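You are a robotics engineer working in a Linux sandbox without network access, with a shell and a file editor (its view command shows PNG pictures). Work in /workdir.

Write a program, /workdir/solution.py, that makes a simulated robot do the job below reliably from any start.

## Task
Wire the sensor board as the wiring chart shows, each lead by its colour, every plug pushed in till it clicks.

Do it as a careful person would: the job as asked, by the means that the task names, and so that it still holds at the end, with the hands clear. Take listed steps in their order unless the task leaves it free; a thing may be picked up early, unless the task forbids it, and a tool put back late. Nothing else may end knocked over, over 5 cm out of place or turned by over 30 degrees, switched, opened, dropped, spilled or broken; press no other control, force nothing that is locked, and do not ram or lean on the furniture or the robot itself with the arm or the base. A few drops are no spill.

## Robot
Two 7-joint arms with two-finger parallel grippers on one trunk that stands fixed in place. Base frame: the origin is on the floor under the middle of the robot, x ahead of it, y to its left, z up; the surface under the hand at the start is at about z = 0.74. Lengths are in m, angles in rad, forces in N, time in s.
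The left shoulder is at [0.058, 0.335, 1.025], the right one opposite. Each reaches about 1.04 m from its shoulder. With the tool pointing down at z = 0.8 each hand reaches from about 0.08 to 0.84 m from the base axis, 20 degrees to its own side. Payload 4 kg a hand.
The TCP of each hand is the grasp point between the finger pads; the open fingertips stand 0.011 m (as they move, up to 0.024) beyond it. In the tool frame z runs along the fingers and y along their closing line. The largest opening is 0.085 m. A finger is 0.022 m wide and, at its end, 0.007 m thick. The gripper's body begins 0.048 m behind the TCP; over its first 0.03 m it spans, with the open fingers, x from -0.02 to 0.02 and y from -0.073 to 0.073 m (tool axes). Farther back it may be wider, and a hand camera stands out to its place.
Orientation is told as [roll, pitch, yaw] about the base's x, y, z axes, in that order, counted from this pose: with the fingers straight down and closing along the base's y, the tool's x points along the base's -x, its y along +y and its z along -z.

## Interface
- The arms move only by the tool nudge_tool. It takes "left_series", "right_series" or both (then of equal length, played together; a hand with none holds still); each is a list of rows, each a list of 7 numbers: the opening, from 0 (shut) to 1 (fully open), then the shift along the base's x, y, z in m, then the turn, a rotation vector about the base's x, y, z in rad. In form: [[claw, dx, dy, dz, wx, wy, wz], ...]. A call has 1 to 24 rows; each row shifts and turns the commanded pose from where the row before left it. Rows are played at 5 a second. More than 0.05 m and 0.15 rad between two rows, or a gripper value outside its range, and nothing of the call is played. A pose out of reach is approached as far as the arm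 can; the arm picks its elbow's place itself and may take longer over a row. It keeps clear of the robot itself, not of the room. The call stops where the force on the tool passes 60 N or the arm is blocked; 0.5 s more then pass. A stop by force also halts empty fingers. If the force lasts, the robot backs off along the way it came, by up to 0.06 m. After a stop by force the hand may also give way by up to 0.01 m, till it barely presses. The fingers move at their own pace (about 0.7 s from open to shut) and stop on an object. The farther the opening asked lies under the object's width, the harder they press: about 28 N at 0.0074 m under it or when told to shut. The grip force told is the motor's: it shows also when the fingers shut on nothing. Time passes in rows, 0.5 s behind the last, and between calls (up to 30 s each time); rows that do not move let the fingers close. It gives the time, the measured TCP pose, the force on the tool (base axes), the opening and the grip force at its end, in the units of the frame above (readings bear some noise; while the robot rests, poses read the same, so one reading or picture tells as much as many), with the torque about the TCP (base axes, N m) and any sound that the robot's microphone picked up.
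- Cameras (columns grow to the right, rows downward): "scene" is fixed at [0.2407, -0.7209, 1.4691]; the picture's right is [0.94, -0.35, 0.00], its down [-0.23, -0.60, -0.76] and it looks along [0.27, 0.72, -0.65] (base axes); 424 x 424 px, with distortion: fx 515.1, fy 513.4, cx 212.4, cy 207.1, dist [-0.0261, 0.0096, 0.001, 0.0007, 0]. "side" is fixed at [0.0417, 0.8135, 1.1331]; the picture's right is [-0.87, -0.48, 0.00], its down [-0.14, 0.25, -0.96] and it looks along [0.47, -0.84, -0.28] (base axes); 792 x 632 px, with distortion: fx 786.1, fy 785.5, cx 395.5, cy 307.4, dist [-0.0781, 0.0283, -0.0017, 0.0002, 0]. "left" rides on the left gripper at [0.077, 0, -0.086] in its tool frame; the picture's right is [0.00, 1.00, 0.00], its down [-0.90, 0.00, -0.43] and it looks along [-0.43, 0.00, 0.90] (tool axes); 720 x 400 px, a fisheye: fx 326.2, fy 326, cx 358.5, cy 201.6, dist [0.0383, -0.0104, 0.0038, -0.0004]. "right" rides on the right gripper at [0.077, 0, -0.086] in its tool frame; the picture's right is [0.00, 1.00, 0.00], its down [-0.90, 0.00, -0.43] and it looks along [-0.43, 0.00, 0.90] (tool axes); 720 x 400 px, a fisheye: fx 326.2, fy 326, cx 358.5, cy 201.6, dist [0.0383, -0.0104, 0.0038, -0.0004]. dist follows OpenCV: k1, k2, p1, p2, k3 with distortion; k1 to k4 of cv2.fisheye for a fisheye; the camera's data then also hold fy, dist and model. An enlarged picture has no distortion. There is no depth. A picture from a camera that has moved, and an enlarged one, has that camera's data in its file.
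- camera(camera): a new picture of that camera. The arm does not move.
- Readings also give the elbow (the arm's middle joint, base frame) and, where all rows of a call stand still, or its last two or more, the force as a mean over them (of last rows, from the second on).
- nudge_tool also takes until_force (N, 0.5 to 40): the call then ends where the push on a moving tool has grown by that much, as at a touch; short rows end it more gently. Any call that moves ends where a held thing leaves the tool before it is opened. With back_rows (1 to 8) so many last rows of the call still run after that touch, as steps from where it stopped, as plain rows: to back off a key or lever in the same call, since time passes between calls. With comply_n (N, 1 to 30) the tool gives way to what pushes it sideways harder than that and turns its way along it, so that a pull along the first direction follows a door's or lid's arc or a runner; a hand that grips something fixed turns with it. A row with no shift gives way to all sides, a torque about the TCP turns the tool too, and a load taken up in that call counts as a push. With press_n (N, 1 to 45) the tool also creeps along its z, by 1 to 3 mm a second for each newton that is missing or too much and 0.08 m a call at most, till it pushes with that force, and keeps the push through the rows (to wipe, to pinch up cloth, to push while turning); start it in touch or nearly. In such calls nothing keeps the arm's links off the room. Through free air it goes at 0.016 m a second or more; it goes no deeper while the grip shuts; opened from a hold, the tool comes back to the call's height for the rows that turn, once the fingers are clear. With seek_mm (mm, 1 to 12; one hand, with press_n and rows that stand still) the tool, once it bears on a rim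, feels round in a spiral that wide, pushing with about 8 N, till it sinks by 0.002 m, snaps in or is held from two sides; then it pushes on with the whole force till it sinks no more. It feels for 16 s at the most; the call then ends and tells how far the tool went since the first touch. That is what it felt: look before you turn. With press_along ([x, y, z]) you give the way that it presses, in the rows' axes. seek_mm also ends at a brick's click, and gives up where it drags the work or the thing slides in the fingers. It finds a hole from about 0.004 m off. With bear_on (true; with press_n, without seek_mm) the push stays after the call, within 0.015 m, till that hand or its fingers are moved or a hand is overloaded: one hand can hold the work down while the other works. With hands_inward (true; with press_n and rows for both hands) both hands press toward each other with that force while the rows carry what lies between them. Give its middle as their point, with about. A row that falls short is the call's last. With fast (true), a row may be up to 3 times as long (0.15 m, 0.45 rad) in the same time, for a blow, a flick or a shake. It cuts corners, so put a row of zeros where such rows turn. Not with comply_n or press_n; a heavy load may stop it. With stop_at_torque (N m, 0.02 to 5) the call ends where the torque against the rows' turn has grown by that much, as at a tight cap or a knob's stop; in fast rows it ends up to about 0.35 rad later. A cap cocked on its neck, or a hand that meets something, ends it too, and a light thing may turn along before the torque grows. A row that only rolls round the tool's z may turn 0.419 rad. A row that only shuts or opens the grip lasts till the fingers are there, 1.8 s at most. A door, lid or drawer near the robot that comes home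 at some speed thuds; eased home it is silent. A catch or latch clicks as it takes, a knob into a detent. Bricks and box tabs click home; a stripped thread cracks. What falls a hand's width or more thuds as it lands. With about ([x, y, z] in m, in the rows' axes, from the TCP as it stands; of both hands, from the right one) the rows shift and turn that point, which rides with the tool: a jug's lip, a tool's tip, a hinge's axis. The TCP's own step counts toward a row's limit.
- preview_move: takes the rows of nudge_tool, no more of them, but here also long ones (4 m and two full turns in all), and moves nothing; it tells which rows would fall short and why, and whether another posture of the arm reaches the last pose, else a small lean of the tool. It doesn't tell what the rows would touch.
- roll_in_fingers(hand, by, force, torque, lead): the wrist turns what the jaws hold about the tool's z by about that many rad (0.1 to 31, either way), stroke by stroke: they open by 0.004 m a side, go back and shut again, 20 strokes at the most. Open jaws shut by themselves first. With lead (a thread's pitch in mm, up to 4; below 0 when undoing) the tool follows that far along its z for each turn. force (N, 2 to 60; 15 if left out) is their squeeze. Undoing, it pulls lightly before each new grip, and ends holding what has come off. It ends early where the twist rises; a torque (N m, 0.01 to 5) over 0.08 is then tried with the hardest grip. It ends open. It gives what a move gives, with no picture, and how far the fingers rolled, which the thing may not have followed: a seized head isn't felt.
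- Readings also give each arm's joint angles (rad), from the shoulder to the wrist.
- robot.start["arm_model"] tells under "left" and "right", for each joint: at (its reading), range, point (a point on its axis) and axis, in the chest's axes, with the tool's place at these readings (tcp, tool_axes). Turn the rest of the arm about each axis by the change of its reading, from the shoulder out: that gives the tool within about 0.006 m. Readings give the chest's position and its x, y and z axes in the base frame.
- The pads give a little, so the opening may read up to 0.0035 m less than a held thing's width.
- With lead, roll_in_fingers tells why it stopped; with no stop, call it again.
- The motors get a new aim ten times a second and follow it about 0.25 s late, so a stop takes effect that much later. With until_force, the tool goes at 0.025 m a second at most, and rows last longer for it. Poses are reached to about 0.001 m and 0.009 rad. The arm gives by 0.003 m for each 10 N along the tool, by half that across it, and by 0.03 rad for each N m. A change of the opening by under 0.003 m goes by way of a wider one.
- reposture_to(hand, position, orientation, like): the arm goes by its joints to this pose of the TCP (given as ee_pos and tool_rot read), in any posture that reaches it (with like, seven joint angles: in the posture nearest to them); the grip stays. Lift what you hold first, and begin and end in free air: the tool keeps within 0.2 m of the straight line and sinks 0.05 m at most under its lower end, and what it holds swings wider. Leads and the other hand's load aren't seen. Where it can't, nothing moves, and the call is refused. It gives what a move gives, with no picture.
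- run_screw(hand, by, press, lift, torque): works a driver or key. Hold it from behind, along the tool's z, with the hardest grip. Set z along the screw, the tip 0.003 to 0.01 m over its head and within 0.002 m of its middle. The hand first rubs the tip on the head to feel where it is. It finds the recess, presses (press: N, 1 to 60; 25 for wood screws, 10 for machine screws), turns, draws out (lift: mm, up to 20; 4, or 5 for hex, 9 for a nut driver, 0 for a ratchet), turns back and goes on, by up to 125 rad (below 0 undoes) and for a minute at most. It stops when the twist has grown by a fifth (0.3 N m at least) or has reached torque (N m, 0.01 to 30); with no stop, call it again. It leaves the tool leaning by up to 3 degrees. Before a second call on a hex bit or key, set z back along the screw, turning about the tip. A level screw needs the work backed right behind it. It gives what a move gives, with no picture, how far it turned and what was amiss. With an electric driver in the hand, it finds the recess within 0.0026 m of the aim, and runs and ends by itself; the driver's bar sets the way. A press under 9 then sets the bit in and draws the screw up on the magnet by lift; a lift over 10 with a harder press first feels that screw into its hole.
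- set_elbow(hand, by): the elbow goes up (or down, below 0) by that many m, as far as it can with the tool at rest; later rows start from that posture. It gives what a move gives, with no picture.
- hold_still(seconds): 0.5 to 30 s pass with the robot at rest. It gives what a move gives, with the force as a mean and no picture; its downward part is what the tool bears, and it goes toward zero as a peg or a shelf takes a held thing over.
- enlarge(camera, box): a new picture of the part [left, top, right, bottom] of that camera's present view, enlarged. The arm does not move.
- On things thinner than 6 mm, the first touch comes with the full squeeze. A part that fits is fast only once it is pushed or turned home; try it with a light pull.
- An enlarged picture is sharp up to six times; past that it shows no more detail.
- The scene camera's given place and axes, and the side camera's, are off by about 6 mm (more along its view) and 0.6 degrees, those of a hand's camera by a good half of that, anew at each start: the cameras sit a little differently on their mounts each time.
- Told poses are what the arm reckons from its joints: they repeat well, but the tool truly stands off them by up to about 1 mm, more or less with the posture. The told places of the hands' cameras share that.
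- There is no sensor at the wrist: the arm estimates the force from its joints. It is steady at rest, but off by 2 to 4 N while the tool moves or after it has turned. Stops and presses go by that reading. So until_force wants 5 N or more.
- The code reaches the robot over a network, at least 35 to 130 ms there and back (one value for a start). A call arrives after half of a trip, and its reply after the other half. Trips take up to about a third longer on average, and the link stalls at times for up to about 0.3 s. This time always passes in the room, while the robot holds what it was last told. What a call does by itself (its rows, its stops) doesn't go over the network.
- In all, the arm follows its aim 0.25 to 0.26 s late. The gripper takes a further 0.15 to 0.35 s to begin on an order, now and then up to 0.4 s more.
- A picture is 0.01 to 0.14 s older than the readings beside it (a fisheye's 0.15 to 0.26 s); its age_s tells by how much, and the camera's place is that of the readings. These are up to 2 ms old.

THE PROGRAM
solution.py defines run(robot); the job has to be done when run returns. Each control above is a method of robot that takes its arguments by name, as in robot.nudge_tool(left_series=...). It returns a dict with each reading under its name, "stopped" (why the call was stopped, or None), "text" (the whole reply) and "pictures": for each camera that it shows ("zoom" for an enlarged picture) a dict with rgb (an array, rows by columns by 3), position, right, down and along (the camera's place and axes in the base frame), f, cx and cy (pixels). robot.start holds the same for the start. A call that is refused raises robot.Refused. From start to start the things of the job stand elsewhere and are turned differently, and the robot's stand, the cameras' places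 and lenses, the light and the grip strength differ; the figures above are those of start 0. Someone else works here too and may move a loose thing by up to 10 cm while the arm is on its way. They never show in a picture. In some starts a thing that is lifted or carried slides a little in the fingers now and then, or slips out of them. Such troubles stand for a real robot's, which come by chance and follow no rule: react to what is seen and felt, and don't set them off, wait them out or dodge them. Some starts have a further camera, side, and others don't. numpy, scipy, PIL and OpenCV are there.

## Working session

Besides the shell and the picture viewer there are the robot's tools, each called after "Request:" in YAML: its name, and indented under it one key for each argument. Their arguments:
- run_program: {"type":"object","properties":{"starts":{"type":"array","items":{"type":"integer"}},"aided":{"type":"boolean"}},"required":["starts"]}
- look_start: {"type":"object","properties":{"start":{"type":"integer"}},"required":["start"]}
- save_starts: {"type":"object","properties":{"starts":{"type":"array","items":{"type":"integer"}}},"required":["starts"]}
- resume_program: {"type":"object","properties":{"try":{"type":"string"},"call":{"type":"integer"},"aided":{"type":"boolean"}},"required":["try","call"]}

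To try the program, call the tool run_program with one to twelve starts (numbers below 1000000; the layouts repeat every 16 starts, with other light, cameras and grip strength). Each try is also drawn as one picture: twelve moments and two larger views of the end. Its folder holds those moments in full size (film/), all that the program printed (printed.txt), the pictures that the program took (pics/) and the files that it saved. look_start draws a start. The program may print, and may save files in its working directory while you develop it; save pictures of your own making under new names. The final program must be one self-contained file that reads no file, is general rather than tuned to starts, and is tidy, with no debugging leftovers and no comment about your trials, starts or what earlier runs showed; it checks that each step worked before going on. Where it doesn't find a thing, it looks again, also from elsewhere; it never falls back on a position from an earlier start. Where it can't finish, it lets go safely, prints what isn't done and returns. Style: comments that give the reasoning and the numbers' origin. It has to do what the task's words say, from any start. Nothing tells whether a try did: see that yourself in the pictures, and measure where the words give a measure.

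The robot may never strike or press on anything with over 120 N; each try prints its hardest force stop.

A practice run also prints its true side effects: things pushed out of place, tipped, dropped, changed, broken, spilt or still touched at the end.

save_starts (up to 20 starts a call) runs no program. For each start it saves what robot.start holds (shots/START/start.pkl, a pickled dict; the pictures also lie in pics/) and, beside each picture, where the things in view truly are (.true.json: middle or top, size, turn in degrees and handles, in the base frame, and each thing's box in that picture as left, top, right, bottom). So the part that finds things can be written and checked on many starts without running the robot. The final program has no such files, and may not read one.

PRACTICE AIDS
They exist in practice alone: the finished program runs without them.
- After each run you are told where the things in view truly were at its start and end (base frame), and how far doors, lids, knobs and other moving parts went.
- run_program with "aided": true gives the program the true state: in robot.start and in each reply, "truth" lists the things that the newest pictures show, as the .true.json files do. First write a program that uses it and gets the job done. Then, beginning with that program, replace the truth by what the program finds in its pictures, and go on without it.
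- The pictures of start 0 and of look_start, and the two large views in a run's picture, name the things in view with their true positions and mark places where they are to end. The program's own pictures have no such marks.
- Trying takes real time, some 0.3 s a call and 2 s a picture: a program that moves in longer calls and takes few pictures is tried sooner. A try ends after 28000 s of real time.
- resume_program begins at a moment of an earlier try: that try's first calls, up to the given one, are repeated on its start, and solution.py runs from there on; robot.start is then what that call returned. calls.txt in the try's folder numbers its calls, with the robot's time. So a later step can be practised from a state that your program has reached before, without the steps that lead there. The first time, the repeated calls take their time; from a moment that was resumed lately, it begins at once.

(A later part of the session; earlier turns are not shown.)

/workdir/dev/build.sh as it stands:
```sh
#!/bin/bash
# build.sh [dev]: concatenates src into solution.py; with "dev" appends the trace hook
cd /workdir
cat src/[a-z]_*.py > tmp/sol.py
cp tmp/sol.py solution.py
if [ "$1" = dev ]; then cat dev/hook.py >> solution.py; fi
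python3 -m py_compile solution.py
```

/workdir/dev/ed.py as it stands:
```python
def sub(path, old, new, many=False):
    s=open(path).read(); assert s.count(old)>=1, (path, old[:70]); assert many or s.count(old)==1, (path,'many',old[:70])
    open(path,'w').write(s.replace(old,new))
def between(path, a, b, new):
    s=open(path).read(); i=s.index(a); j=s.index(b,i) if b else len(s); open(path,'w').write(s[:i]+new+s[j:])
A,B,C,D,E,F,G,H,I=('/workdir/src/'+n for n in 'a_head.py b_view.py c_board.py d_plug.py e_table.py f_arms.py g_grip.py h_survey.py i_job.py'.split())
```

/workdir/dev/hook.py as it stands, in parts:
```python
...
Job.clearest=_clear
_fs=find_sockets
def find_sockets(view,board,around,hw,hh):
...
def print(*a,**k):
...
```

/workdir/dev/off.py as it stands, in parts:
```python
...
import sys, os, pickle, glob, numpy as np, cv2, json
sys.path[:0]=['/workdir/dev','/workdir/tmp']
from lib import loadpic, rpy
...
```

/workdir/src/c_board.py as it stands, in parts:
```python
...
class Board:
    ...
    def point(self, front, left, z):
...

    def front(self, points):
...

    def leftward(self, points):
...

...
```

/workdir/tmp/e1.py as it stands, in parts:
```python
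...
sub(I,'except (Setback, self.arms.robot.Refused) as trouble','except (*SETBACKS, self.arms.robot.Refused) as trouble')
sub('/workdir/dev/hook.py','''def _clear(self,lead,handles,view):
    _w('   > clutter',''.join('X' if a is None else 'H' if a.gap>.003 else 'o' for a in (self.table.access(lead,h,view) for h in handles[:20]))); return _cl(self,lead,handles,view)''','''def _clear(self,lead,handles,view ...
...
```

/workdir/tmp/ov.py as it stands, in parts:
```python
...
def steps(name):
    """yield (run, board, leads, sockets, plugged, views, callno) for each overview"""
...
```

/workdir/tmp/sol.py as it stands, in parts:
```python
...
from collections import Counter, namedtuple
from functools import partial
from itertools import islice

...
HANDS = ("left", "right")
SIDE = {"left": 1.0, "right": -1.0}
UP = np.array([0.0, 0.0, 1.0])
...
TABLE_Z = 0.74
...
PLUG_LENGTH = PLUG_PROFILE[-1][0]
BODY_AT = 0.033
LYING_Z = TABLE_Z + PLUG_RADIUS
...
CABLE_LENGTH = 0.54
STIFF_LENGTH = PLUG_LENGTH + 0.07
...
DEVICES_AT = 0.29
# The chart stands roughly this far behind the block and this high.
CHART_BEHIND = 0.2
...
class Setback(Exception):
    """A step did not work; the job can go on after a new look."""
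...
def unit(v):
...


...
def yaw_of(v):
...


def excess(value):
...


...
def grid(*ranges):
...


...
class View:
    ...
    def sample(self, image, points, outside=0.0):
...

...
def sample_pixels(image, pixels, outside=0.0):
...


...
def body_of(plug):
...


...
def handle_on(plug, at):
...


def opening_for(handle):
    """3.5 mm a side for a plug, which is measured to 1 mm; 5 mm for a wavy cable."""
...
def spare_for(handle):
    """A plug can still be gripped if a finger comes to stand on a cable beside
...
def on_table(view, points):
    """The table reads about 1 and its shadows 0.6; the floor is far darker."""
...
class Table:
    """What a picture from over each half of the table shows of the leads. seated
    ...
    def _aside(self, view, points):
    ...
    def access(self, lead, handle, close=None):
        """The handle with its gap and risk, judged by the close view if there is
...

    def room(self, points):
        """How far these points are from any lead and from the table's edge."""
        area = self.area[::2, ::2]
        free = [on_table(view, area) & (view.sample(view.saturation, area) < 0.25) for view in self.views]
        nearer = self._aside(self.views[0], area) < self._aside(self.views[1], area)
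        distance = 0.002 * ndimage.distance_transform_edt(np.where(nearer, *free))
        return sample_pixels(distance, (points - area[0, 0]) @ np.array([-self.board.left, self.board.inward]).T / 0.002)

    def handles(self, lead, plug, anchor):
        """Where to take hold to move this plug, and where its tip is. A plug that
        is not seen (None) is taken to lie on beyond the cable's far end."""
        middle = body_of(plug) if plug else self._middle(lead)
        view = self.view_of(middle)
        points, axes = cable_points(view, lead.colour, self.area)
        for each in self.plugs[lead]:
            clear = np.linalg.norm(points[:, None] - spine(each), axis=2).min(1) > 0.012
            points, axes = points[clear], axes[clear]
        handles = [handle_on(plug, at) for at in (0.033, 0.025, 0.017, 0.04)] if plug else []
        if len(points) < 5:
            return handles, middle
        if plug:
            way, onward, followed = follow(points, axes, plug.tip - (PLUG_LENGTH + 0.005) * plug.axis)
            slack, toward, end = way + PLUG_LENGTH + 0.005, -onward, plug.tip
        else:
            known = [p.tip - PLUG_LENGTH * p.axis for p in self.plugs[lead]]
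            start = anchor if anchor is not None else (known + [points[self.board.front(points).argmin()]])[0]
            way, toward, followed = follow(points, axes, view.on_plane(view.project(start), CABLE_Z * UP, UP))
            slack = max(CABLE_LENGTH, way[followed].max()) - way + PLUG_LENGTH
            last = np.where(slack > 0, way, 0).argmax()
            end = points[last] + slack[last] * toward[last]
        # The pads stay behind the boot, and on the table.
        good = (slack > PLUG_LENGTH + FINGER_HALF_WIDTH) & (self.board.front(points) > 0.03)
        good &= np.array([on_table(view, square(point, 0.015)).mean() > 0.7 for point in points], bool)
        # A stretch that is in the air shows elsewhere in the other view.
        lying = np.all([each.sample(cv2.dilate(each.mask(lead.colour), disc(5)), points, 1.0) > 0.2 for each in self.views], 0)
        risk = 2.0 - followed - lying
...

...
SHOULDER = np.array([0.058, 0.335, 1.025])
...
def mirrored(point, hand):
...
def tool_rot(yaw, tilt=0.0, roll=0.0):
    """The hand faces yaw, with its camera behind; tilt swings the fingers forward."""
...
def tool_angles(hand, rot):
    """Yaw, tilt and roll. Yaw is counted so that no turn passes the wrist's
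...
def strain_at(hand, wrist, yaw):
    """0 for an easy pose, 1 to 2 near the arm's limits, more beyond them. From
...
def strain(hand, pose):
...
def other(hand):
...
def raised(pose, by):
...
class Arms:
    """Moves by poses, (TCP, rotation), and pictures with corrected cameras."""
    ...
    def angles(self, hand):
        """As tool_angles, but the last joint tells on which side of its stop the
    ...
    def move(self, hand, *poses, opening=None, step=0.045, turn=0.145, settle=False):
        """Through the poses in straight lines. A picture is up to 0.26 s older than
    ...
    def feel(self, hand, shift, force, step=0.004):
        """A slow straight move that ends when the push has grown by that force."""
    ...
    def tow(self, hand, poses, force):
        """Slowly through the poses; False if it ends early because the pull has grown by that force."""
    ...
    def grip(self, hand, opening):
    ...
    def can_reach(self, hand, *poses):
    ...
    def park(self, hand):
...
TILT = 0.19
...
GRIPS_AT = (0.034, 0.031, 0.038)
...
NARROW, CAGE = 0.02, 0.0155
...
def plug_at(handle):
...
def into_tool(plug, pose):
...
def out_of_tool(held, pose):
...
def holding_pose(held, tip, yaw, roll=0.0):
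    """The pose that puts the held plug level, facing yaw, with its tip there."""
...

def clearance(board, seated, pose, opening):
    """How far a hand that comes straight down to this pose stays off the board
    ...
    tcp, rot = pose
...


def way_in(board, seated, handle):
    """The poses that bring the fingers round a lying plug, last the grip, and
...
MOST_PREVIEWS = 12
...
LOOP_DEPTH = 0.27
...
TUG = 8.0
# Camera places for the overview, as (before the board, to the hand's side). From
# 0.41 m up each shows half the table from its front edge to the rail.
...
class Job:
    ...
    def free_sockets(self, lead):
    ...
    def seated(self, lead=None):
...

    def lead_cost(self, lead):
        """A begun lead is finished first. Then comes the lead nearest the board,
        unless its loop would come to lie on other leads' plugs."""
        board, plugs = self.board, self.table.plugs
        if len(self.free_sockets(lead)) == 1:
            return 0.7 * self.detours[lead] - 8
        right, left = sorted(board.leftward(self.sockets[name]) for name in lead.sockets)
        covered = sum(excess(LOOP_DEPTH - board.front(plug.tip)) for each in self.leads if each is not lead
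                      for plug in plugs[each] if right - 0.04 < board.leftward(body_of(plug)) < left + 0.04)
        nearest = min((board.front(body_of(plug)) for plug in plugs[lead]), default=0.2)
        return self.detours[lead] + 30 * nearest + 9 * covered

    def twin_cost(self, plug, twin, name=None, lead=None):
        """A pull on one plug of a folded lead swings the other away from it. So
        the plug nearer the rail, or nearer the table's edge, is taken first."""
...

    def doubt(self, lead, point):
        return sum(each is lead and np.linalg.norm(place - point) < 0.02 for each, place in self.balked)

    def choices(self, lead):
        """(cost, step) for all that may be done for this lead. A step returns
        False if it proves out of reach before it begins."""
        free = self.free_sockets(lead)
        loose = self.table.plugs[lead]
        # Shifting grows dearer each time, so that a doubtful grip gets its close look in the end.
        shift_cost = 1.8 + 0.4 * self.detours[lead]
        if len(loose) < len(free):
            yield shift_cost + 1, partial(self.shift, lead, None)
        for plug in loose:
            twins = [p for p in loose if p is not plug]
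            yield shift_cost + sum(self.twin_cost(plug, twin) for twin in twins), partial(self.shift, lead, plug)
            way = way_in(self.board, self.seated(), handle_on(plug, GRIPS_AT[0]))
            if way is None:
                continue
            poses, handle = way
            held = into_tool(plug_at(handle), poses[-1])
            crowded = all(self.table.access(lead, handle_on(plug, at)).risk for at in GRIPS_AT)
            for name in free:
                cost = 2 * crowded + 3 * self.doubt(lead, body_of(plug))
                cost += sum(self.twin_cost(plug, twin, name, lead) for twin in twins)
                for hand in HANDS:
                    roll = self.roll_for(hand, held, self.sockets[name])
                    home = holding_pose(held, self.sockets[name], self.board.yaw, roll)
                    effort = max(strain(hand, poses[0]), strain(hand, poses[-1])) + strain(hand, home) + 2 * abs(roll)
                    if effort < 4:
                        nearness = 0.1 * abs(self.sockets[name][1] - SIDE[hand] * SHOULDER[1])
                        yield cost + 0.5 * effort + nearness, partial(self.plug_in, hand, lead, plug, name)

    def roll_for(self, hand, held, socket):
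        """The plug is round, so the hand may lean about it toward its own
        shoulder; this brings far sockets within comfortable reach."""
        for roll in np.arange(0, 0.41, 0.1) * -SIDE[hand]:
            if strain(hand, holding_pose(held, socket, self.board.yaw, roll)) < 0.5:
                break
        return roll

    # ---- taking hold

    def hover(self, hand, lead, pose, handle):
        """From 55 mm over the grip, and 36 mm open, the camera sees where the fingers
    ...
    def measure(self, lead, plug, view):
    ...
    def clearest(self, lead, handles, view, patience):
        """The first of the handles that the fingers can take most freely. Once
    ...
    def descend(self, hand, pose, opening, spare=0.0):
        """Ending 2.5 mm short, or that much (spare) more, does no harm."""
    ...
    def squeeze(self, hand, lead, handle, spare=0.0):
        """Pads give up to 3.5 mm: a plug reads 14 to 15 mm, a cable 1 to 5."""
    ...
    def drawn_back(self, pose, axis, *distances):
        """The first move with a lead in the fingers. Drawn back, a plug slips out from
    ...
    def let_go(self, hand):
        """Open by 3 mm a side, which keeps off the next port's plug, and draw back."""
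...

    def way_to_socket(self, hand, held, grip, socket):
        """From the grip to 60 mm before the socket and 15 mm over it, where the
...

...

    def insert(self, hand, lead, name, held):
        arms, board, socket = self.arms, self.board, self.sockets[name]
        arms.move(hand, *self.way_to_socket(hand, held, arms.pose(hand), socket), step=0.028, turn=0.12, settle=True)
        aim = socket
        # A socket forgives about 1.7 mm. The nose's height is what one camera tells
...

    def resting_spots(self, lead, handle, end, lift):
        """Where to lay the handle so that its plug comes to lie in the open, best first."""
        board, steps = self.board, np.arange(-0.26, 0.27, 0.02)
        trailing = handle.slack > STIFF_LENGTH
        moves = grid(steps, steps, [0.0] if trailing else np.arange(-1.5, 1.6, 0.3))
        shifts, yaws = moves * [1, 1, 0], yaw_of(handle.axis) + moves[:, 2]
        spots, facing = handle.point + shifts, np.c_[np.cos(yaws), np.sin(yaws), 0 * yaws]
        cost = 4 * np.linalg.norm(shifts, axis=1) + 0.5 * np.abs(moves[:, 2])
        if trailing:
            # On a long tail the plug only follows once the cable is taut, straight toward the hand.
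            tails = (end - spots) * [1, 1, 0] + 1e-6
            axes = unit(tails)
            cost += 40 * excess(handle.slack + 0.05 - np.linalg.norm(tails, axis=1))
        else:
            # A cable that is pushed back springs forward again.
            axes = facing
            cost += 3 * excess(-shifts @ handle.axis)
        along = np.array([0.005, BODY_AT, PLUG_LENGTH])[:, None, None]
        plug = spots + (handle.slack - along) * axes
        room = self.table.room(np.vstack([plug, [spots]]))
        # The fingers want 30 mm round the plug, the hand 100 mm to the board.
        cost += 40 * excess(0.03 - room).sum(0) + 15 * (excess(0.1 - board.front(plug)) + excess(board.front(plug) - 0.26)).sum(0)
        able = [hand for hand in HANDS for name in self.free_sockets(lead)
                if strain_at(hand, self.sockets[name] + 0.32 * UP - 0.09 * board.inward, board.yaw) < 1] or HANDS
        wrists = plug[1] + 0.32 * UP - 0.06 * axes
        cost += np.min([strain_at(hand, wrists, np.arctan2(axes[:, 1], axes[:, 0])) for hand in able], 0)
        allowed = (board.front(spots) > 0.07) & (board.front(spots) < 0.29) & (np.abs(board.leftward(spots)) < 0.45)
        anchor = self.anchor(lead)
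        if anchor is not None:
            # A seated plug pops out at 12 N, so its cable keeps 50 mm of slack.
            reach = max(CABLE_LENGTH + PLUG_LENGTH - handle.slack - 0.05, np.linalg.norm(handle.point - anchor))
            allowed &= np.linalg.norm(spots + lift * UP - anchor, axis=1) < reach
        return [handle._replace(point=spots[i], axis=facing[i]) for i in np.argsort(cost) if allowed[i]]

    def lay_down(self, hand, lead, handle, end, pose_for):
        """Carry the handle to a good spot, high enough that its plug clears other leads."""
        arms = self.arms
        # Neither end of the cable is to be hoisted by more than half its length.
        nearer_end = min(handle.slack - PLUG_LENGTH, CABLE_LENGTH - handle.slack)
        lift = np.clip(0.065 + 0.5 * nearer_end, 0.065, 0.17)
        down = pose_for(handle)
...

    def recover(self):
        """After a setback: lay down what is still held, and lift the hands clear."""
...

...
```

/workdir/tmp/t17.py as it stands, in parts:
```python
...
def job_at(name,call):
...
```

View /workdir/tmp/m.png

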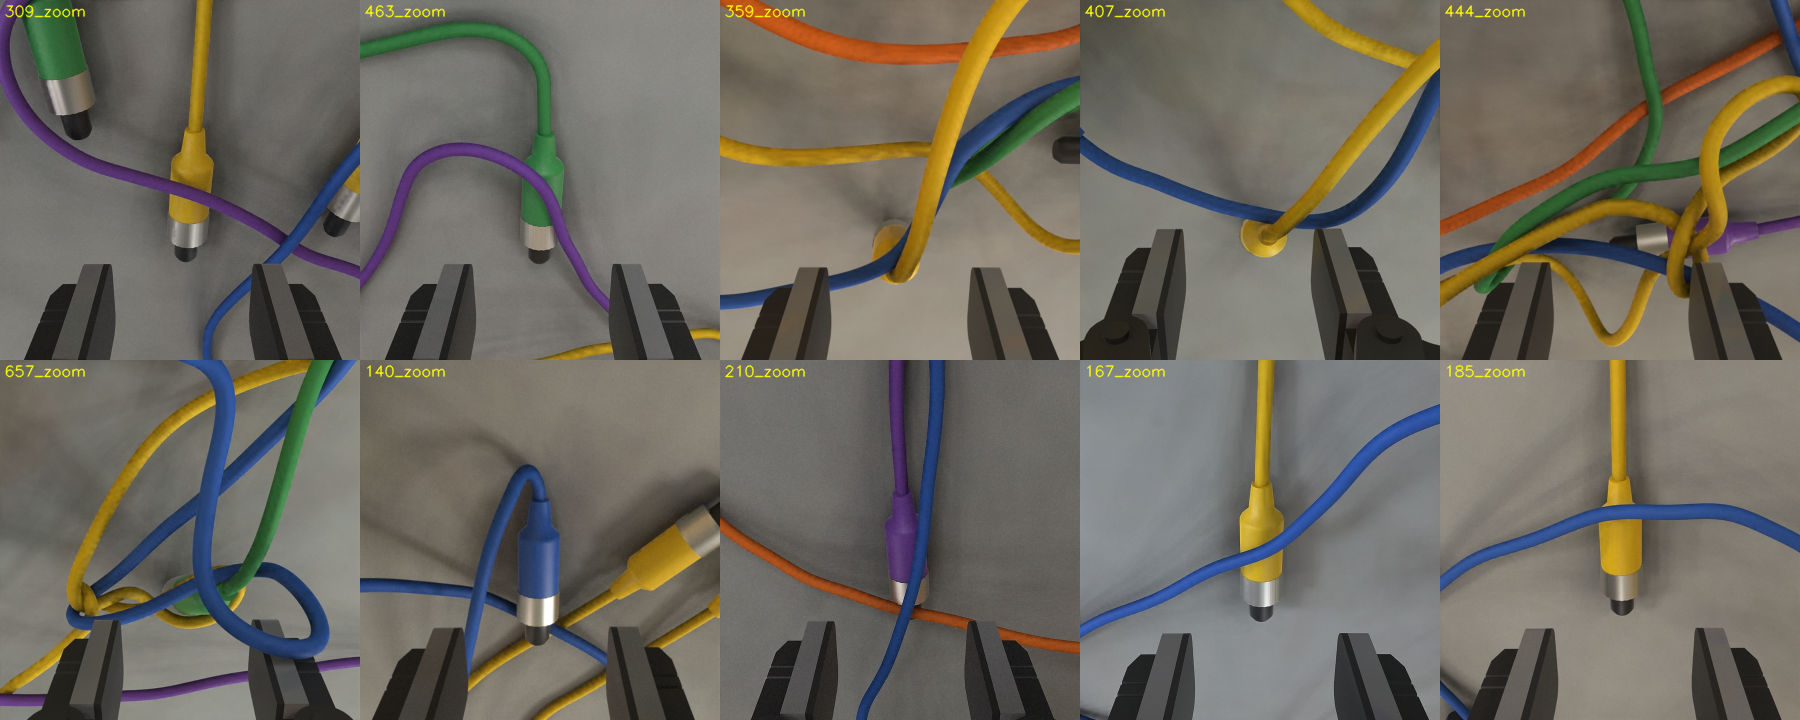

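```bash
cd /workdir && grep -h -B3 "left the tool" runs/01[4-8]*/trace.txt | grep "squeeze\|left the tool\|lay_down" | sed 's/ q \[[^]]*\]//' | cut -c1-175 | head -30; cat > tmp/t32.py <<'EOF'
from ov import *
import glob
for f in sorted(glob.glob('/workdir/runs/018*'))+sorted(glob.glob('/workdir/runs/017*'))[:3]:
    for r,board,leads,sockets,plugged,views,n in steps(f.split('/')[-1]): break
    vs=views(); out=[]
    for v,lefts in zip(vs,(None,None)):
        s=np.sign(board.leftward(v.origin)); 
        for left in (s*.1,s*.45):
            fr=np.arange(.2,.5,.002); ok=S.on_table(v,np.array([board.point(x,left,.74) for x in fr])); out.append(round(fr[np.flatnonzero(ok)[-1]],3))
        le=np.arange(.3,.9,.004); ok=S.on_table(v,np.array([board.point(.25,s*x,.74) for x in le])); e=np.flatnonzero(np.convolve(~ok,np.ones(6),'valid')==6); out.append(('side',round(s*le[e[0]],3) if len(e) else None))
    L=[]
    for l in leads:
        t=S.Table(vs,board,{x:[] for x in leads},[]) if not L else t
        if t.plugs[l]:
            hs,_=t.handles(l,t.plugs[l][0],None); L.append(round(max([h.slack for h in hs if not h.risk]),2))
        else: L.append(None)
    print(f[-11:],np.round(board.middle[:2],3),[(o if isinstance(o,tuple) else float(o)) for o in out],[float(x) for x in L if x])
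EOF
cd tmp; python3 t32.py | sed 's/np.float64//g'
```

```text
## squeeze [right, lead 1, H([0.509, 0.054] yaw -74 s 0.034)]
86 nudge r t181 [0.505, -0.031, 0.8489] [0.0, -0.2, -0.85] F [0.7, -3.2, 3.2] op 0.0 heard: thud stopped in row 9 (right hand): the held thing left the tool; the commanded pos
PRINT Setback: the right hand was stopped in row 9 (right hand): the held thing left the tool; the commanded pose is now the measured one.
## squeeze [left, lead 3, H([0.502, -0.018] yaw -90 s 0.034)]
122 nudge l t241 [0.5029, 0.0521, 0.8478] [0.01, -0.19, -1.32] F [2.8, 2.0, 0.7] op 0.0 stopped in row 7 (left hand): the held thing left the tool; the commanded pose is now t
PRINT Setback: the left hand was stopped in row 7 (left hand): the held thing left the tool; the commanded pose is now the measured one.
## squeeze [right, lead 4, H([0.586, -0.126] yaw 92 s 0.034)]
28 nudge r t72 [0.5687, -0.2968, 0.8492] [-0.0, -0.19, 0.91] F [0.2, -0.7, 3.1] op 0.0 heard: thud stopped in row 12 (right hand): the held thing left the tool; the commanded 
## squeeze [right, lead 5, H([0.361, -0.184] yaw 99 s 0.034)]
217 nudge r t454 [0.3797, -0.1874, 0.8475] [0.0, -0.19, 1.73] F [0.8, 0.1, 1.4] op 0.0 stopped in row 7 (right hand): the held thing left the tool; the commanded pose is now t
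## squeeze [left, lead 1, H([0.597, 0.091] yaw -82 s 0.031)]
86 nudge l t177 [0.5935, 0.056, 0.8515] [-0.08, -0.18, -1.12] F [-1.3, -1.5, 0.1] op 0.0 stopped in row 9 (left hand): the held thing left the tool; the commanded pose is now 
## squeeze [right, lead 4, H([0.588, -0.231] yaw 84 s 0.034)]
81 nudge r t177 [0.5805, -0.2404, 0.8478] [-0.01, -0.19, 1.26] F [0.7, 0.2, 2.3] op 0.0 stopped in row 8 (right hand): the held thing left the tool; the commanded pose is now 
## squeeze [left, lead 3, H([0.486, -0.029] yaw -111 s 0.034)]
283 nudge l t580 [0.5192, 0.1291, 0.8543] [0.0, -0.19, -1.03] F [1.9, 2.0, 1.7] op 0.0 heard: thud stopped in row 14 (left hand): the held thing left the tool; the commanded p
## squeeze [right, lead 6, H([0.611, -0.06] yaw 2 s 0.034)]
1060 nudge r t2380 [0.5858, -0.1027, 0.8531] [-0.0, -0.2, 0.02] F [2.7, 0.1, -1.9] op 0.0 stopped in row 7 (right hand): the held thing left the tool; the commanded pose is no
196 nudge l t404 [0.5557, 0.3275, 0.8085] [0.0, -0.22, 0.01] F [-3.4, -1.0, 0.6] op 0.0 stopped in row 6 (left hand): the held thing left the tool; the commanded pose is now t
018_start15 [ 0.659 -0.1  ] [0.35, 0.35, ('side', (0.656)), 0.35, 0.35, ('side', (-0.648))] [0.16, 0.62, 0.62, 0.62, 0.63]
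018_start37 [ 0.709 -0.001] [0.35, 0.35, ('side', (-0.652)), 0.348, 0.35, ('side', (0.652))] [0.63, 0.66, 0.67, 0.63, 0.68]
018_start46 [ 0.61  -0.049] [0.352, 0.352, ('side', (-0.652)), 0.388, 0.422, ('side', (0.672))] [0.5, 0.61, 0.34, 0.62, 0.62]
018_start49 [ 0.709 -0.1  ] [0.352, 0.35, ('side', (-0.652)), 0.348, 0.35, ('side', (0.652))] [0.2, 0.65, 0.63, 0.62, 0.61]
018_start50 [0.709 0.001] [0.35, 0.35, ('side', (-0.652)), 0.35, 0.422, ('side', (0.652))] [0.39, 0.37, 0.63, 0.62, 0.62]
018_start51 [0.61 0.  ] [0.35, 0.394, ('side', (-0.68)), 0.35, 0.418, ('side', (0.656))] [0.63, 0.62, 0.63, 0.63, 0.67]
018_start52 [0.61 0.05] [0.35, 0.352, ('side', (-0.652)), 0.35, 0.352, ('side', (0.652))] [0.66, 0.62, 0.67, 0.63, 0.62]
018_start54 [ 0.61 -0.  ] [0.348, 0.406, ('side', (0.648)), 0.35, 0.426, ('side', (-0.652))] [0.62, 0.61, 0.34, 0.62, 0.49]
017_start13 [ 0.659 -0.051] [0.348, 0.35, ('side', (-0.648)), 0.35, 0.348, ('side', (0.648))] [0.11, 0.34, 0.63, 0.62, 0.62]
017_start15 [ 0.659 -0.1  ] [0.35, 0.35, ('side', (0.656)), 0.35, 0.35, ('side', (-0.648))] [0.16, 0.62, 0.63, 0.62, 0.63]
017_start32 [0.559 0.001] [0.35, 0.396, ('side', (-0.66)), 0.35, 0.424, ('side', (0.676))] [0.63, 0.61, 0.31, 0.63, 0.62]
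```

```bash
cd /workdir && cp -r src old/src_v5 && cat > tmp/e3.py <<'EOF'
import sys; sys.path.insert(0,'/workdir/dev')
from ed import *
sub(A,'''# The chart stands roughly''','''# The table's front edge lies this far before the sockets.
TABLE_DEPTH = 0.35
# The chart stands roughly''')
sub(A,'from functools import partial\n','from functools import cached_property, partial\n')
between(E,'    def room(self','    def handles(self','''    @cached_property
    def _room(self):
        area = self.area[::2, ::2]
        free = [on_table(view, area) & (view.sample(view.saturation, area) < 0.25) for view in self.views]
        nearer = self._aside(self.views[0], area) < self._aside(self.views[1], area)
        return 0.002 * ndimage.distance_transform_edt(np.where(nearer, *free))

    def room(self, points):
        """How far these points are from any lead and from the table's edge."""
        return sample_pixels(self._room, (points - self.area[0, 0]) @ np.array([-self.board.left, self.board.inward]).T / 0.002)

''')
sub(G,'''def clearance(board''','''def aloft(hand, point, height):
    """The pose that high over a point of the table. The fingers tilt away from
    the shoulder as far as the arm's reach demands."""
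    tcp = np.r_[point[:2], TABLE_Z + height]
    yaw = yaw_of(tcp - mirrored(SHOULDER, hand))
    tilt = min(np.arange(TILT, 1.35, 0.05), key=lambda tilt: strain(hand, (tcp, tool_rot(yaw, tilt))) + 0.5 * tilt)
    return tcp, tool_rot(yaw, tilt)


def clearance(board''')
sub(I,'''# Camera places for the overview''','''# Held this high by one plug, a lead hangs clear of the table.
HOIST = 0.71
# Camera places for the overview''')
between(I,'    def lead_cost(self','    def doubt(self','''    def lead_cost(self, lead):
        """A begun lead is finished first. Then comes the lead most at risk: near the
        board the seated plugs will bar the way to it, and near the table's edge it
        may be pushed off. It waits if its loop would lie on other leads' plugs."""
        board, plugs = self.board, self.table.plugs
        if len(self.free_sockets(lead)) == 1:
            return 0.7 * self.detours[lead] - 8
        right, left = sorted(board.leftward(self.sockets[name]) for name in lead.sockets)
        covered = sum(excess(LOOP_DEPTH - board.front(plug.tip)) for each in self.leads if each is not lead
                      for plug in plugs[each] if right - 0.04 < board.leftward(body_of(plug)) < left + 0.04)
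        fronts = [board.front(body_of(plug)) for plug in plugs[lead]] or [0.2]
        return self.detours[lead] + 30 * min(max(fronts), 2 * (TABLE_DEPTH + 0.02 - max(fronts))) + 9 * covered

''')
between(I,'    def choices(self','    def roll_for(self','''    def choices(self, lead):
        """(cost, step) for all that may be done for this lead. A step returns
        False if it proves out of reach before it begins."""
        free = self.free_sockets(lead)
        loose = self.table.plugs[lead]
        # Shifting grows dearer each time, so that a doubtful grip gets its close look in the end.
        shift_cost = 3.0 + 0.4 * self.detours[lead]
        if len(loose) < len(free):
            yield shift_cost + 1, partial(self.shift, lead, None)
        landings = {(hand, name): self.landing(hand, lead, name) for hand in HANDS for name in free}
        for plug in loose:
            yield shift_cost + 0.5 * self.doubt(lead, body_of(plug)), partial(self.shift, lead, plug)
            way = way_in(self.board, self.seated(), handle_on(plug, GRIPS_AT[0]))
            if way is None:
                continue
            poses, handle = way
            held = into_tool(plug_at(handle), poses[-1])
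            crowded = all(self.table.access(lead, handle_on(plug, at)).risk for at in GRIPS_AT)
            cost = 3 * crowded + 4 * self.doubt(lead, body_of(plug)) + 0.7 * (len(poses) > 1)
            for (hand, name), (bother, landing) in landings.items():
                roll = self.roll_for(hand, held, self.sockets[name])
                home = holding_pose(held, self.sockets[name], self.board.yaw, roll)
                effort = max(strain(hand, poses[0]), strain(hand, poses[-1])) + strain(hand, home) + 2 * abs(roll)
                if effort < 4:
                    nearness = 0.1 * abs(self.sockets[name][1] - SIDE[hand] * SHOULDER[1])
                    yield cost + bother + 0.5 * effort + nearness, partial(self.plug_in, hand, lead, plug, name, landing)

    def awkwardness(self, tips, axes, sockets):
        """The cost of plugs lying so, if one of these sockets is to have them. The
        fingers want 30 mm round a plug, and the hand 100 mm to the board."""
        board = self.board
        points = tips - np.array([0.005, BODY_AT, PLUG_LENGTH])[:, None, None] * axes
        cost = 40 * excess(0.03 - self.table.room(points)).sum(0)
        cost += 15 * (excess(0.1 - board.front(points)) + excess(board.front(points) - 0.26)).sum(0)
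        able = [hand for hand in HANDS for socket in sockets
                if strain_at(hand, socket + 0.32 * UP - 0.09 * board.inward, board.yaw) < 1] or HANDS
        wrists = points[1] + 0.32 * UP - 0.06 * axes
        return cost + np.min([strain_at(hand, wrists, np.arctan2(axes[:, 1], axes[:, 0])) for hand in able], 0)

    def landing(self, hand, lead, name):
        """Where the lead's other plug is set down on the way to this socket, and
        what that costs; nowhere if it is seated already."""
        rest = [self.sockets[each] for each in self.free_sockets(lead) if each != name]
        if not rest:
            return 0.0, None
        board, socket = self.board, self.sockets[name]
        spots = np.array([board.point(*place, LYING_Z) for place in grid((0.16, 0.19, 0.22), np.arange(-0.5, 0.51, 0.02))])
        away = (spots - socket) * [1, 1, 0]
        # From 0.5 m off the cable comes to lie nearly straight; nearer it would coil.
        cost = 7 * np.abs(np.linalg.norm(away, axis=1) - 0.5) + 0.2 * self.awkwardness(spots, unit(away), rest)
        cost += 15 * excess(np.linalg.norm((spots - mirrored(SHOULDER, hand))[:, :2], axis=1) - 0.68)
        for plug in (plug for each in self.leads if each is not lead for plug in self.table.plugs[each]):
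            cost += 8 * excess(0.12 - np.linalg.norm(spots - 0.06 * unit(away) - body_of(plug), axis=1))
        return cost.min(), spots[cost.argmin()]

''')
between(I,'    def way_to_socket(self','    def insert(self','''    def way_to_socket(self, hand, held, grip, socket, landing):
        """From the grip to 60 mm before the socket and 15 mm over it, where the
        camera sees the socket beyond the plug's nose."""
        board, roll = self.board, self.roll_for(hand, held, socket)
        over = holding_pose(held, socket - 0.075 * board.inward + 0.045 * UP, board.yaw, roll)
        before = holding_pose(held, socket - 0.06 * board.inward + 0.015 * UP, board.yaw, roll)
        # The nose stands 23 mm beyond the pads.
        drawn = self.drawn_back(grip, out_of_tool(held, grip).axis, 0.025)
        up = raised(drawn, 0.07)
        way = [drawn, up]
        start, end = board.front(up[0]), board.front(over[0])
        if landing is not None:
            # A lead that lies under another would be hooked round it when its plugs are
            # carried back over it. So it is lifted out whole and laid down on top.
            foot = board.point(np.clip(start, 0.16, 0.22), board.leftward(up[0]), TABLE_Z)
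            way += [aloft(hand, foot, 0.3), aloft(hand, foot, HOIST), aloft(hand, landing, HOIST),
                    aloft(hand, landing + 0.75 * (over[0] - landing), 0.42)]
        elif start > 0.21:
            # Turning swings the stiff cable out behind, so near the table's edge the turn waits.
            way.append((up[0] + (over[0] - up[0]) * (start - 0.19) / (start - end), up[1]))
        return way + [over, before]

    def plug_in(self, hand, lead, plug, name, landing):
        arms, board, socket = self.arms, self.board, self.sockets[name]
        first = handle_on(plug, GRIPS_AT[0])
        poses, handle = way_in(board, self.seated(), first)
        held = into_tool(plug_at(handle), poses[-1])
        pushed = holding_pose(held, socket + 0.025 * board.inward, board.yaw, self.roll_for(hand, held, socket))
        arms.park(other(hand))
        if not arms.can_reach(hand, raised(poses[0], 0.14), *poses, *self.way_to_socket(hand, held, poses[-1], socket, landing), pushed):
            return False
        view = self.hover(hand, lead, poses[0], first)
        plug = self.measure(lead, plug, view)
        way = way_in(board, self.seated(), self.clearest(lead, [handle_on(plug, at) for at in GRIPS_AT], view, 6))
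        if way is None:
            raise Setback(f"a plug of {lead.name} lies too near the board")
        poses, handle = way
        if len(poses) == 1:
            self.descend(hand, poses[0], opening_for(handle), spare_for(handle))
        else:
            self.descend(hand, poses[0], NARROW)
            arms.grip(hand, CAGE)
            arms.move(hand, *poses[1:], step=0.008, turn=0.08)
        self.squeeze(hand, lead, handle)
        held = into_tool(plug_at(handle), arms.pose(hand))
        arms.move(hand, *self.way_to_socket(hand, held, arms.pose(hand), socket, landing), step=0.028, turn=0.12, settle=True)
        self.insert(hand, lead, name, held)
        self.plugged[name] = hand, arms.pose(hand)
        self.balked, self.phantoms = ([entry for entry in each if entry[0] is not lead] for each in (self.balked, self.phantoms))
        self.detours[lead] = 0
        print(f"{lead.name}: clicked into {name}.")
        self.let_go(hand)
        return True

''')
sub(I,'''        arms.move(hand, *self.way_to_socket(hand, held, arms.pose(hand), socket), step=0.028, turn=0.12, settle=True)
        aim = socket''','''        aim = socket''')
between(I,'    def resting_spots(self','    def recover(self','''    def resting_spots(self, lead, handle, end, lift):
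        """Where to lay the handle so that its plug comes to lie in the open, best
        first, each with the highest point of the way there. With the plug's place
        (end) a long tail is dragged; without it, the tail is hoisted and laid down."""
        board, steps = self.board, np.arange(-0.26, 0.27, 0.02)
        dragged = handle.slack > STIFF_LENGTH and end is not None
        moves = grid(steps, steps, [0.0] if dragged else np.arange(-1.5, 1.6, 0.3))
        shifts, yaws = moves * [1, 1, 0], yaw_of(handle.axis) + moves[:, 2]
        spots, facing = handle.point + shifts, np.c_[np.cos(yaws), np.sin(yaws), 0 * yaws]
        cost = 4 * np.linalg.norm(shifts, axis=1) + 0.5 * np.abs(moves[:, 2])
        if dragged:
            # The plug only follows once the cable is taut, straight toward the hand.
            # The last part is laid down on the move, so that it stays straight.
            tails = (end - spots) * [1, 1, 0] + 1e-6
            axes, tops = unit(tails), spots - 0.4 * shifts + lift * UP
            cost += 40 * excess(handle.slack + 0.05 - np.linalg.norm(tails, axis=1))
        else:
            # A cable that is pushed back springs forward again.
            axes, tops = facing, spots + excess(handle.slack - STIFF_LENGTH) * facing + lift * UP
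            cost += 3 * excess(-shifts @ handle.axis)
        cost += self.awkwardness(spots + handle.slack * axes, axes, [self.sockets[name] for name in self.free_sockets(lead)])
        cost += 40 * excess(0.03 - self.table.room(spots))
        allowed = (board.front(spots) > 0.07) & (board.front(spots) < 0.29) & (np.abs(board.leftward(spots)) < 0.5)
        anchor = self.anchor(lead)
        if anchor is not None:
            # A seated plug pops out at 12 N, so its cable keeps 50 mm of slack.
            reach = max(CABLE_LENGTH + PLUG_LENGTH - handle.slack - 0.05, np.linalg.norm(handle.point - anchor))
            allowed &= np.linalg.norm([spots - anchor, tops - anchor], axis=2).max(0) < reach
        return ((handle._replace(point=spots[i], axis=facing[i]), tops[i]) for i in np.argsort(cost) if allowed[i])

    def lay_down(self, hand, lead, handle, end, pose_for):
        """Carry the handle to a good spot, high enough that its plug clears other leads."""
        arms, board = self.arms, self.board
        if end is not None and not 0 < board.front(end) < TABLE_DEPTH:
            # A tail that hangs over the table's edge would slide back after a drag.
            end, lift = None, np.clip(handle.slack - 0.02, 0.065, 0.27)
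        else:
            # Neither end of the cable is lifted by much more than half its length.
            lift = np.clip(0.065 + 0.5 * min(handle.slack - PLUG_LENGTH, CABLE_LENGTH - handle.slack), 0.065, 0.17)
        down = pose_for(handle)
        drawn = self.drawn_back(arms.pose(hand), handle.axis, min(handle.slack - 0.01, 0.06), 0.025)
        way = [drawn, raised(drawn, 0.055)]
        poses = ((pose_for(spot), top - spot.point) for spot, top in self.resting_spots(lead, handle, end, lift))
        fit = ((pose, rise) for pose, rise in poses if strain(hand, pose) < 1.5 and clearance(board, self.seated(), pose, NARROW) > 0.01
               and abs(tool_angles(hand, pose[1])[0] - arms.angles(hand)[0]) < 2)
        for pose, rise in islice(fit, 0, 3 * MOST_PREVIEWS, 3):
            if arms.can_reach(hand, way[-1], (pose[0] + rise, pose[1]), pose):
                way, down = way + [(pose[0] + rise, pose[1])], pose
                break
        # As the arm sets off its force reading jumps, so the first 5 mm are not watched.
        arms.move(hand, (arms.pose(hand)[0] + 0.005 * unit(drawn[0] - arms.pose(hand)[0] + 0.02 * UP), drawn[1]))
        if arms.tow(hand, way + [raised(down, 0.02)], TUG):
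            arms.feel(hand, -0.018 * UP, 10.0)
        else:
            # The cable is caught on another lead. Slacken it by 30 mm and lay it down there.
            print(f"{lead.name}: is caught, and is laid down early.")
            tcp, rot = arms.pose(hand)
            back = (pose_for(handle)[0] - tcp) * [1, 1, 0]
            arms.move(hand, (tcp + back * 0.03 / max(np.linalg.norm(back), 0.03), rot), step=0.015)
            arms.feel(hand, (down[0][2] + 0.002 - tcp[2]) * UP, 10.0, 0.01)
        self.let_go(hand)

''')
sub('/workdir/dev/hook.py','_fs=find_sockets','''_play=Arms.play
def _pl(self,hand,rows,**o):
    if not _FILM or len(rows)<20 or self.opening[hand]>0 or o: return _play(self,hand,rows,**o)
    for i in range(0,len(rows),12):
        _play(self,hand,rows[i:i+12])
        if self.state['stopped']: return
        if _FILM[0]>0 and self.pose(hand)[0][2]>.95: self.robot.camera(camera='scene'); _FILM[0]-=1
_FILM=[24]; Arms.play=_pl
_fs=find_sockets''')
EOF
python3 tmp/e3.py && dev/build.sh dev && cat > tmp/t33.py <<'EOF'
from t17 import *
import glob
for f in sorted(glob.glob('/workdir/runs/018*')):
    t=time.time(); r,j,n=job_at(f.split('/')[-1],0); b=j.board; print(f[-11:])
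    for l in sorted(j.leads,key=j.lead_cost):
        ch=sorted(j.choices(l),key=lambda x:x[0]); c,s=ch[0]; a=s.args
        d=f'{a[0][0]} {b.front(S.body_of(a[2]))*1000:.0f}/{b.leftward(S.body_of(a[2]))*1000:.0f} {a[3][:4]} L {b.front(a[4]):.2f}/{b.leftward(a[4]):.2f}' if s.func.__name__=='plug_in' else 'shift'
        print('   ',l.name[-1],round(j.lead_cost(l),1),round(c,1),d,end=' |')
    print(round(time.time()-t,1))
EOF
cd tmp && python3 t33.py
```

```text
018_start15
    4 2.5 0.0 r 78/-25 port L 0.19/-0.48 |    6 3.4 0.4 r 274/121 port L 0.22/-0.50 |    1 7.9 0.8 r 81/146 port L 0.19/-0.38 |    3 11.5 0.2 l 200/66 port L 0.19/0.48 |    5 13.6 0.0 r 247/-77 port L 0.22/-0.50 |3.5
018_start37
    4 4.3 0.1 r 102/-127 port L 0.19/-0.48 |    1 8.3 0.9 l 89/103 the  L 0.19/0.26 |    3 10.3 0.1 l 213/18 the  L 0.19/-0.08 |    6 11.1 3.0 shift |    5 11.6 0.6 l 269/-132 port L 0.16/0.46 |3.7
018_start46
    4 4.6 0.7 r 70/-168 port L 0.19/-0.48 |    1 8.7 1.1 r 71/111 port L 0.19/-0.38 |    6 9.8 0.3 l 249/125 port L 0.19/0.38 |    3 10.6 0.0 l 223/2 port L 0.19/0.48 |    5 12.5 0.0 r 205/-126 port L 0.22/-0.50 |3.8
018_start49
    4 3.3 0.0 r 98/-95 port L 0.19/-0.48 |    6 8.6 0.2 r 295/99 port L 0.22/-0.50 |    1 8.6 0.8 r 99/113 the  L 0.22/0.26 |    3 9.4 0.1 l 203/54 the  L 0.22/-0.08 |    5 11.8 0.8 r 252/-205 port L 0.22/0.30 |3.7
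018_start50
    4 4.8 0.1 r 129/-39 port L 0.16/-0.50 |    6 8.8 0.7 r 267/188 port L 0.16/-0.50 |    1 9.1 1.3 l 88/100 the  L 0.16/0.28 |    3 10.0 0.1 l 177/93 port L 0.19/0.48 |    5 14.9 0.8 l 253/-160 port L 0.16/0.44 |3.9
018_start51
    4 3.0 0.0 r 80/-78 port L 0.19/-0.48 |    1 9.3 0.2 l 96/141 port L 0.22/0.50 |    3 9.9 0.1 l 163/41 the  L 0.22/-0.08 |    6 11.4 3.0 shift |    5 14.3 0.5 l 257/-153 the  L 0.19/-0.22 |3.7
018_start52
    4 3.1 0.1 r 93/-89 port L 0.16/-0.50 |    1 7.7 0.2 l 77/168 port L 0.22/0.50 |    6 8.3 0.7 r 255/113 port L 0.22/-0.50 |    3 10.0 0.0 l 203/44 port L 0.19/0.48 |    5 15.2 0.4 l 223/-127 the  L 0.16/-0.26 |3.7
018_start54
    4 3.2 0.0 r 93/-76 port L 0.19/-0.48 |    6 7.5 0.2 r 274/179 port L 0.22/-0.50 |    1 8.4 0.2 l 89/136 port L 0.22/0.50 |    3 9.4 0.0 l 195/35 port L 0.19/0.48 |    5 15.7 0.4 l 217/-62 port L 0.22/0.40 |3.9
```

```bash
cd /workdir && cat > tmp/e4.py <<'EOF'
import sys; sys.path.insert(0,'/workdir/dev')
from ed import *
sub(I,'''        cost += 15 * excess(np.linalg.norm((spots - mirrored(SHOULDER, hand))[:, :2], axis=1) - 0.68)
''','''        cost += 3 * np.linalg.norm(spots - rest[0], axis=1)
        cost += 15 * excess(np.linalg.norm((spots - mirrored(SHOULDER, hand))[:, :2], axis=1) - 0.68)
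''')
sub(I,'''        return cost.min(), spots[cost.argmin()]''','''        return cost.min() - 0.7, spots[cost.argmin()]''')
EOF
python3 tmp/e4.py && dev/build.sh dev && cd tmp && python3 t33.py | cut -c1-260
```

```text
018_start15
    4 2.5 -0.0 r 78/-25 port L 0.16/-0.48 |    6 3.4 0.6 r 274/121 port L 0.22/-0.50 |    1 7.9 0.9 r 81/146 port L 0.16/-0.38 |    3 11.5 0.1 l 200/66 port L 0.16/0.48 |    5 13.6 0.4 r 247/-77 the  L 0.19/-0.24 |3.9
018_start37
    4 4.3 0.0 r 102/-127 port L 0.16/-0.48 |    1 8.3 1.0 l 89/103 the  L 0.19/0.26 |    3 10.3 0.0 l 213/18 the  L 0.19/-0.08 |    6 11.1 3.0 shift |    5 11.6 0.7 l 269/-132 port L 0.16/0.44 |3.9
018_start46
    4 4.6 0.7 r 70/-168 port L 0.16/-0.48 |    1 8.7 1.2 r 71/111 port L 0.16/-0.38 |    6 9.8 0.7 r 249/125 port L 0.22/-0.50 |    3 10.6 -0.0 l 223/2 port L 0.16/0.48 |    5 12.5 0.1 l 241/-103 port L 0.16/0.42 |3.6
018_start49
    4 3.3 -0.0 r 98/-95 port L 0.19/-0.48 |    6 8.6 0.5 r 295/99 port L 0.22/-0.50 |    1 8.6 1.0 r 99/113 the  L 0.22/0.26 |    3 9.4 0.1 l 203/54 the  L 0.22/-0.08 |    5 11.8 0.8 r 252/-205 port L 0.22/0.30 |3.8
018_start50
    4 4.8 0.0 r 129/-39 port L 0.16/-0.48 |    6 8.8 0.8 r 267/188 port L 0.16/-0.50 |    1 9.1 1.4 l 88/100 the  L 0.16/0.28 |    3 10.0 0.0 l 177/93 port L 0.16/0.48 |    5 14.9 0.9 l 253/-160 port L 0.16/0.44 |3.7
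018_start51
    4 3.0 -0.0 r 80/-78 port L 0.16/-0.48 |    1 9.3 0.3 r 96/141 port L 0.16/-0.38 |    3 9.9 0.1 l 163/41 the  L 0.22/-0.08 |    6 11.4 3.0 shift |    5 14.3 0.5 l 257/-153 the  L 0.19/-0.22 |4.0
018_start52
    4 3.1 0.0 r 93/-89 port L 0.16/-0.50 |    1 7.7 0.6 l 77/168 the  L 0.19/0.28 |    6 8.3 0.9 r 255/113 port L 0.22/-0.50 |    3 10.0 -0.0 l 203/44 port L 0.16/0.48 |    5 15.2 0.5 l 223/-127 the  L 0.16/-0.26 |3.8
018_start54
    4 3.2 -0.0 r 93/-76 port L 0.16/-0.48 |    6 7.5 0.5 r 274/179 port L 0.22/-0.50 |    1 8.4 0.5 l 89/136 the  L 0.16/0.28 |    3 9.4 -0.0 l 195/35 port L 0.16/0.48 |    5 15.7 0.5 l 217/-62 port L 0.16/0.42 |4.3
```

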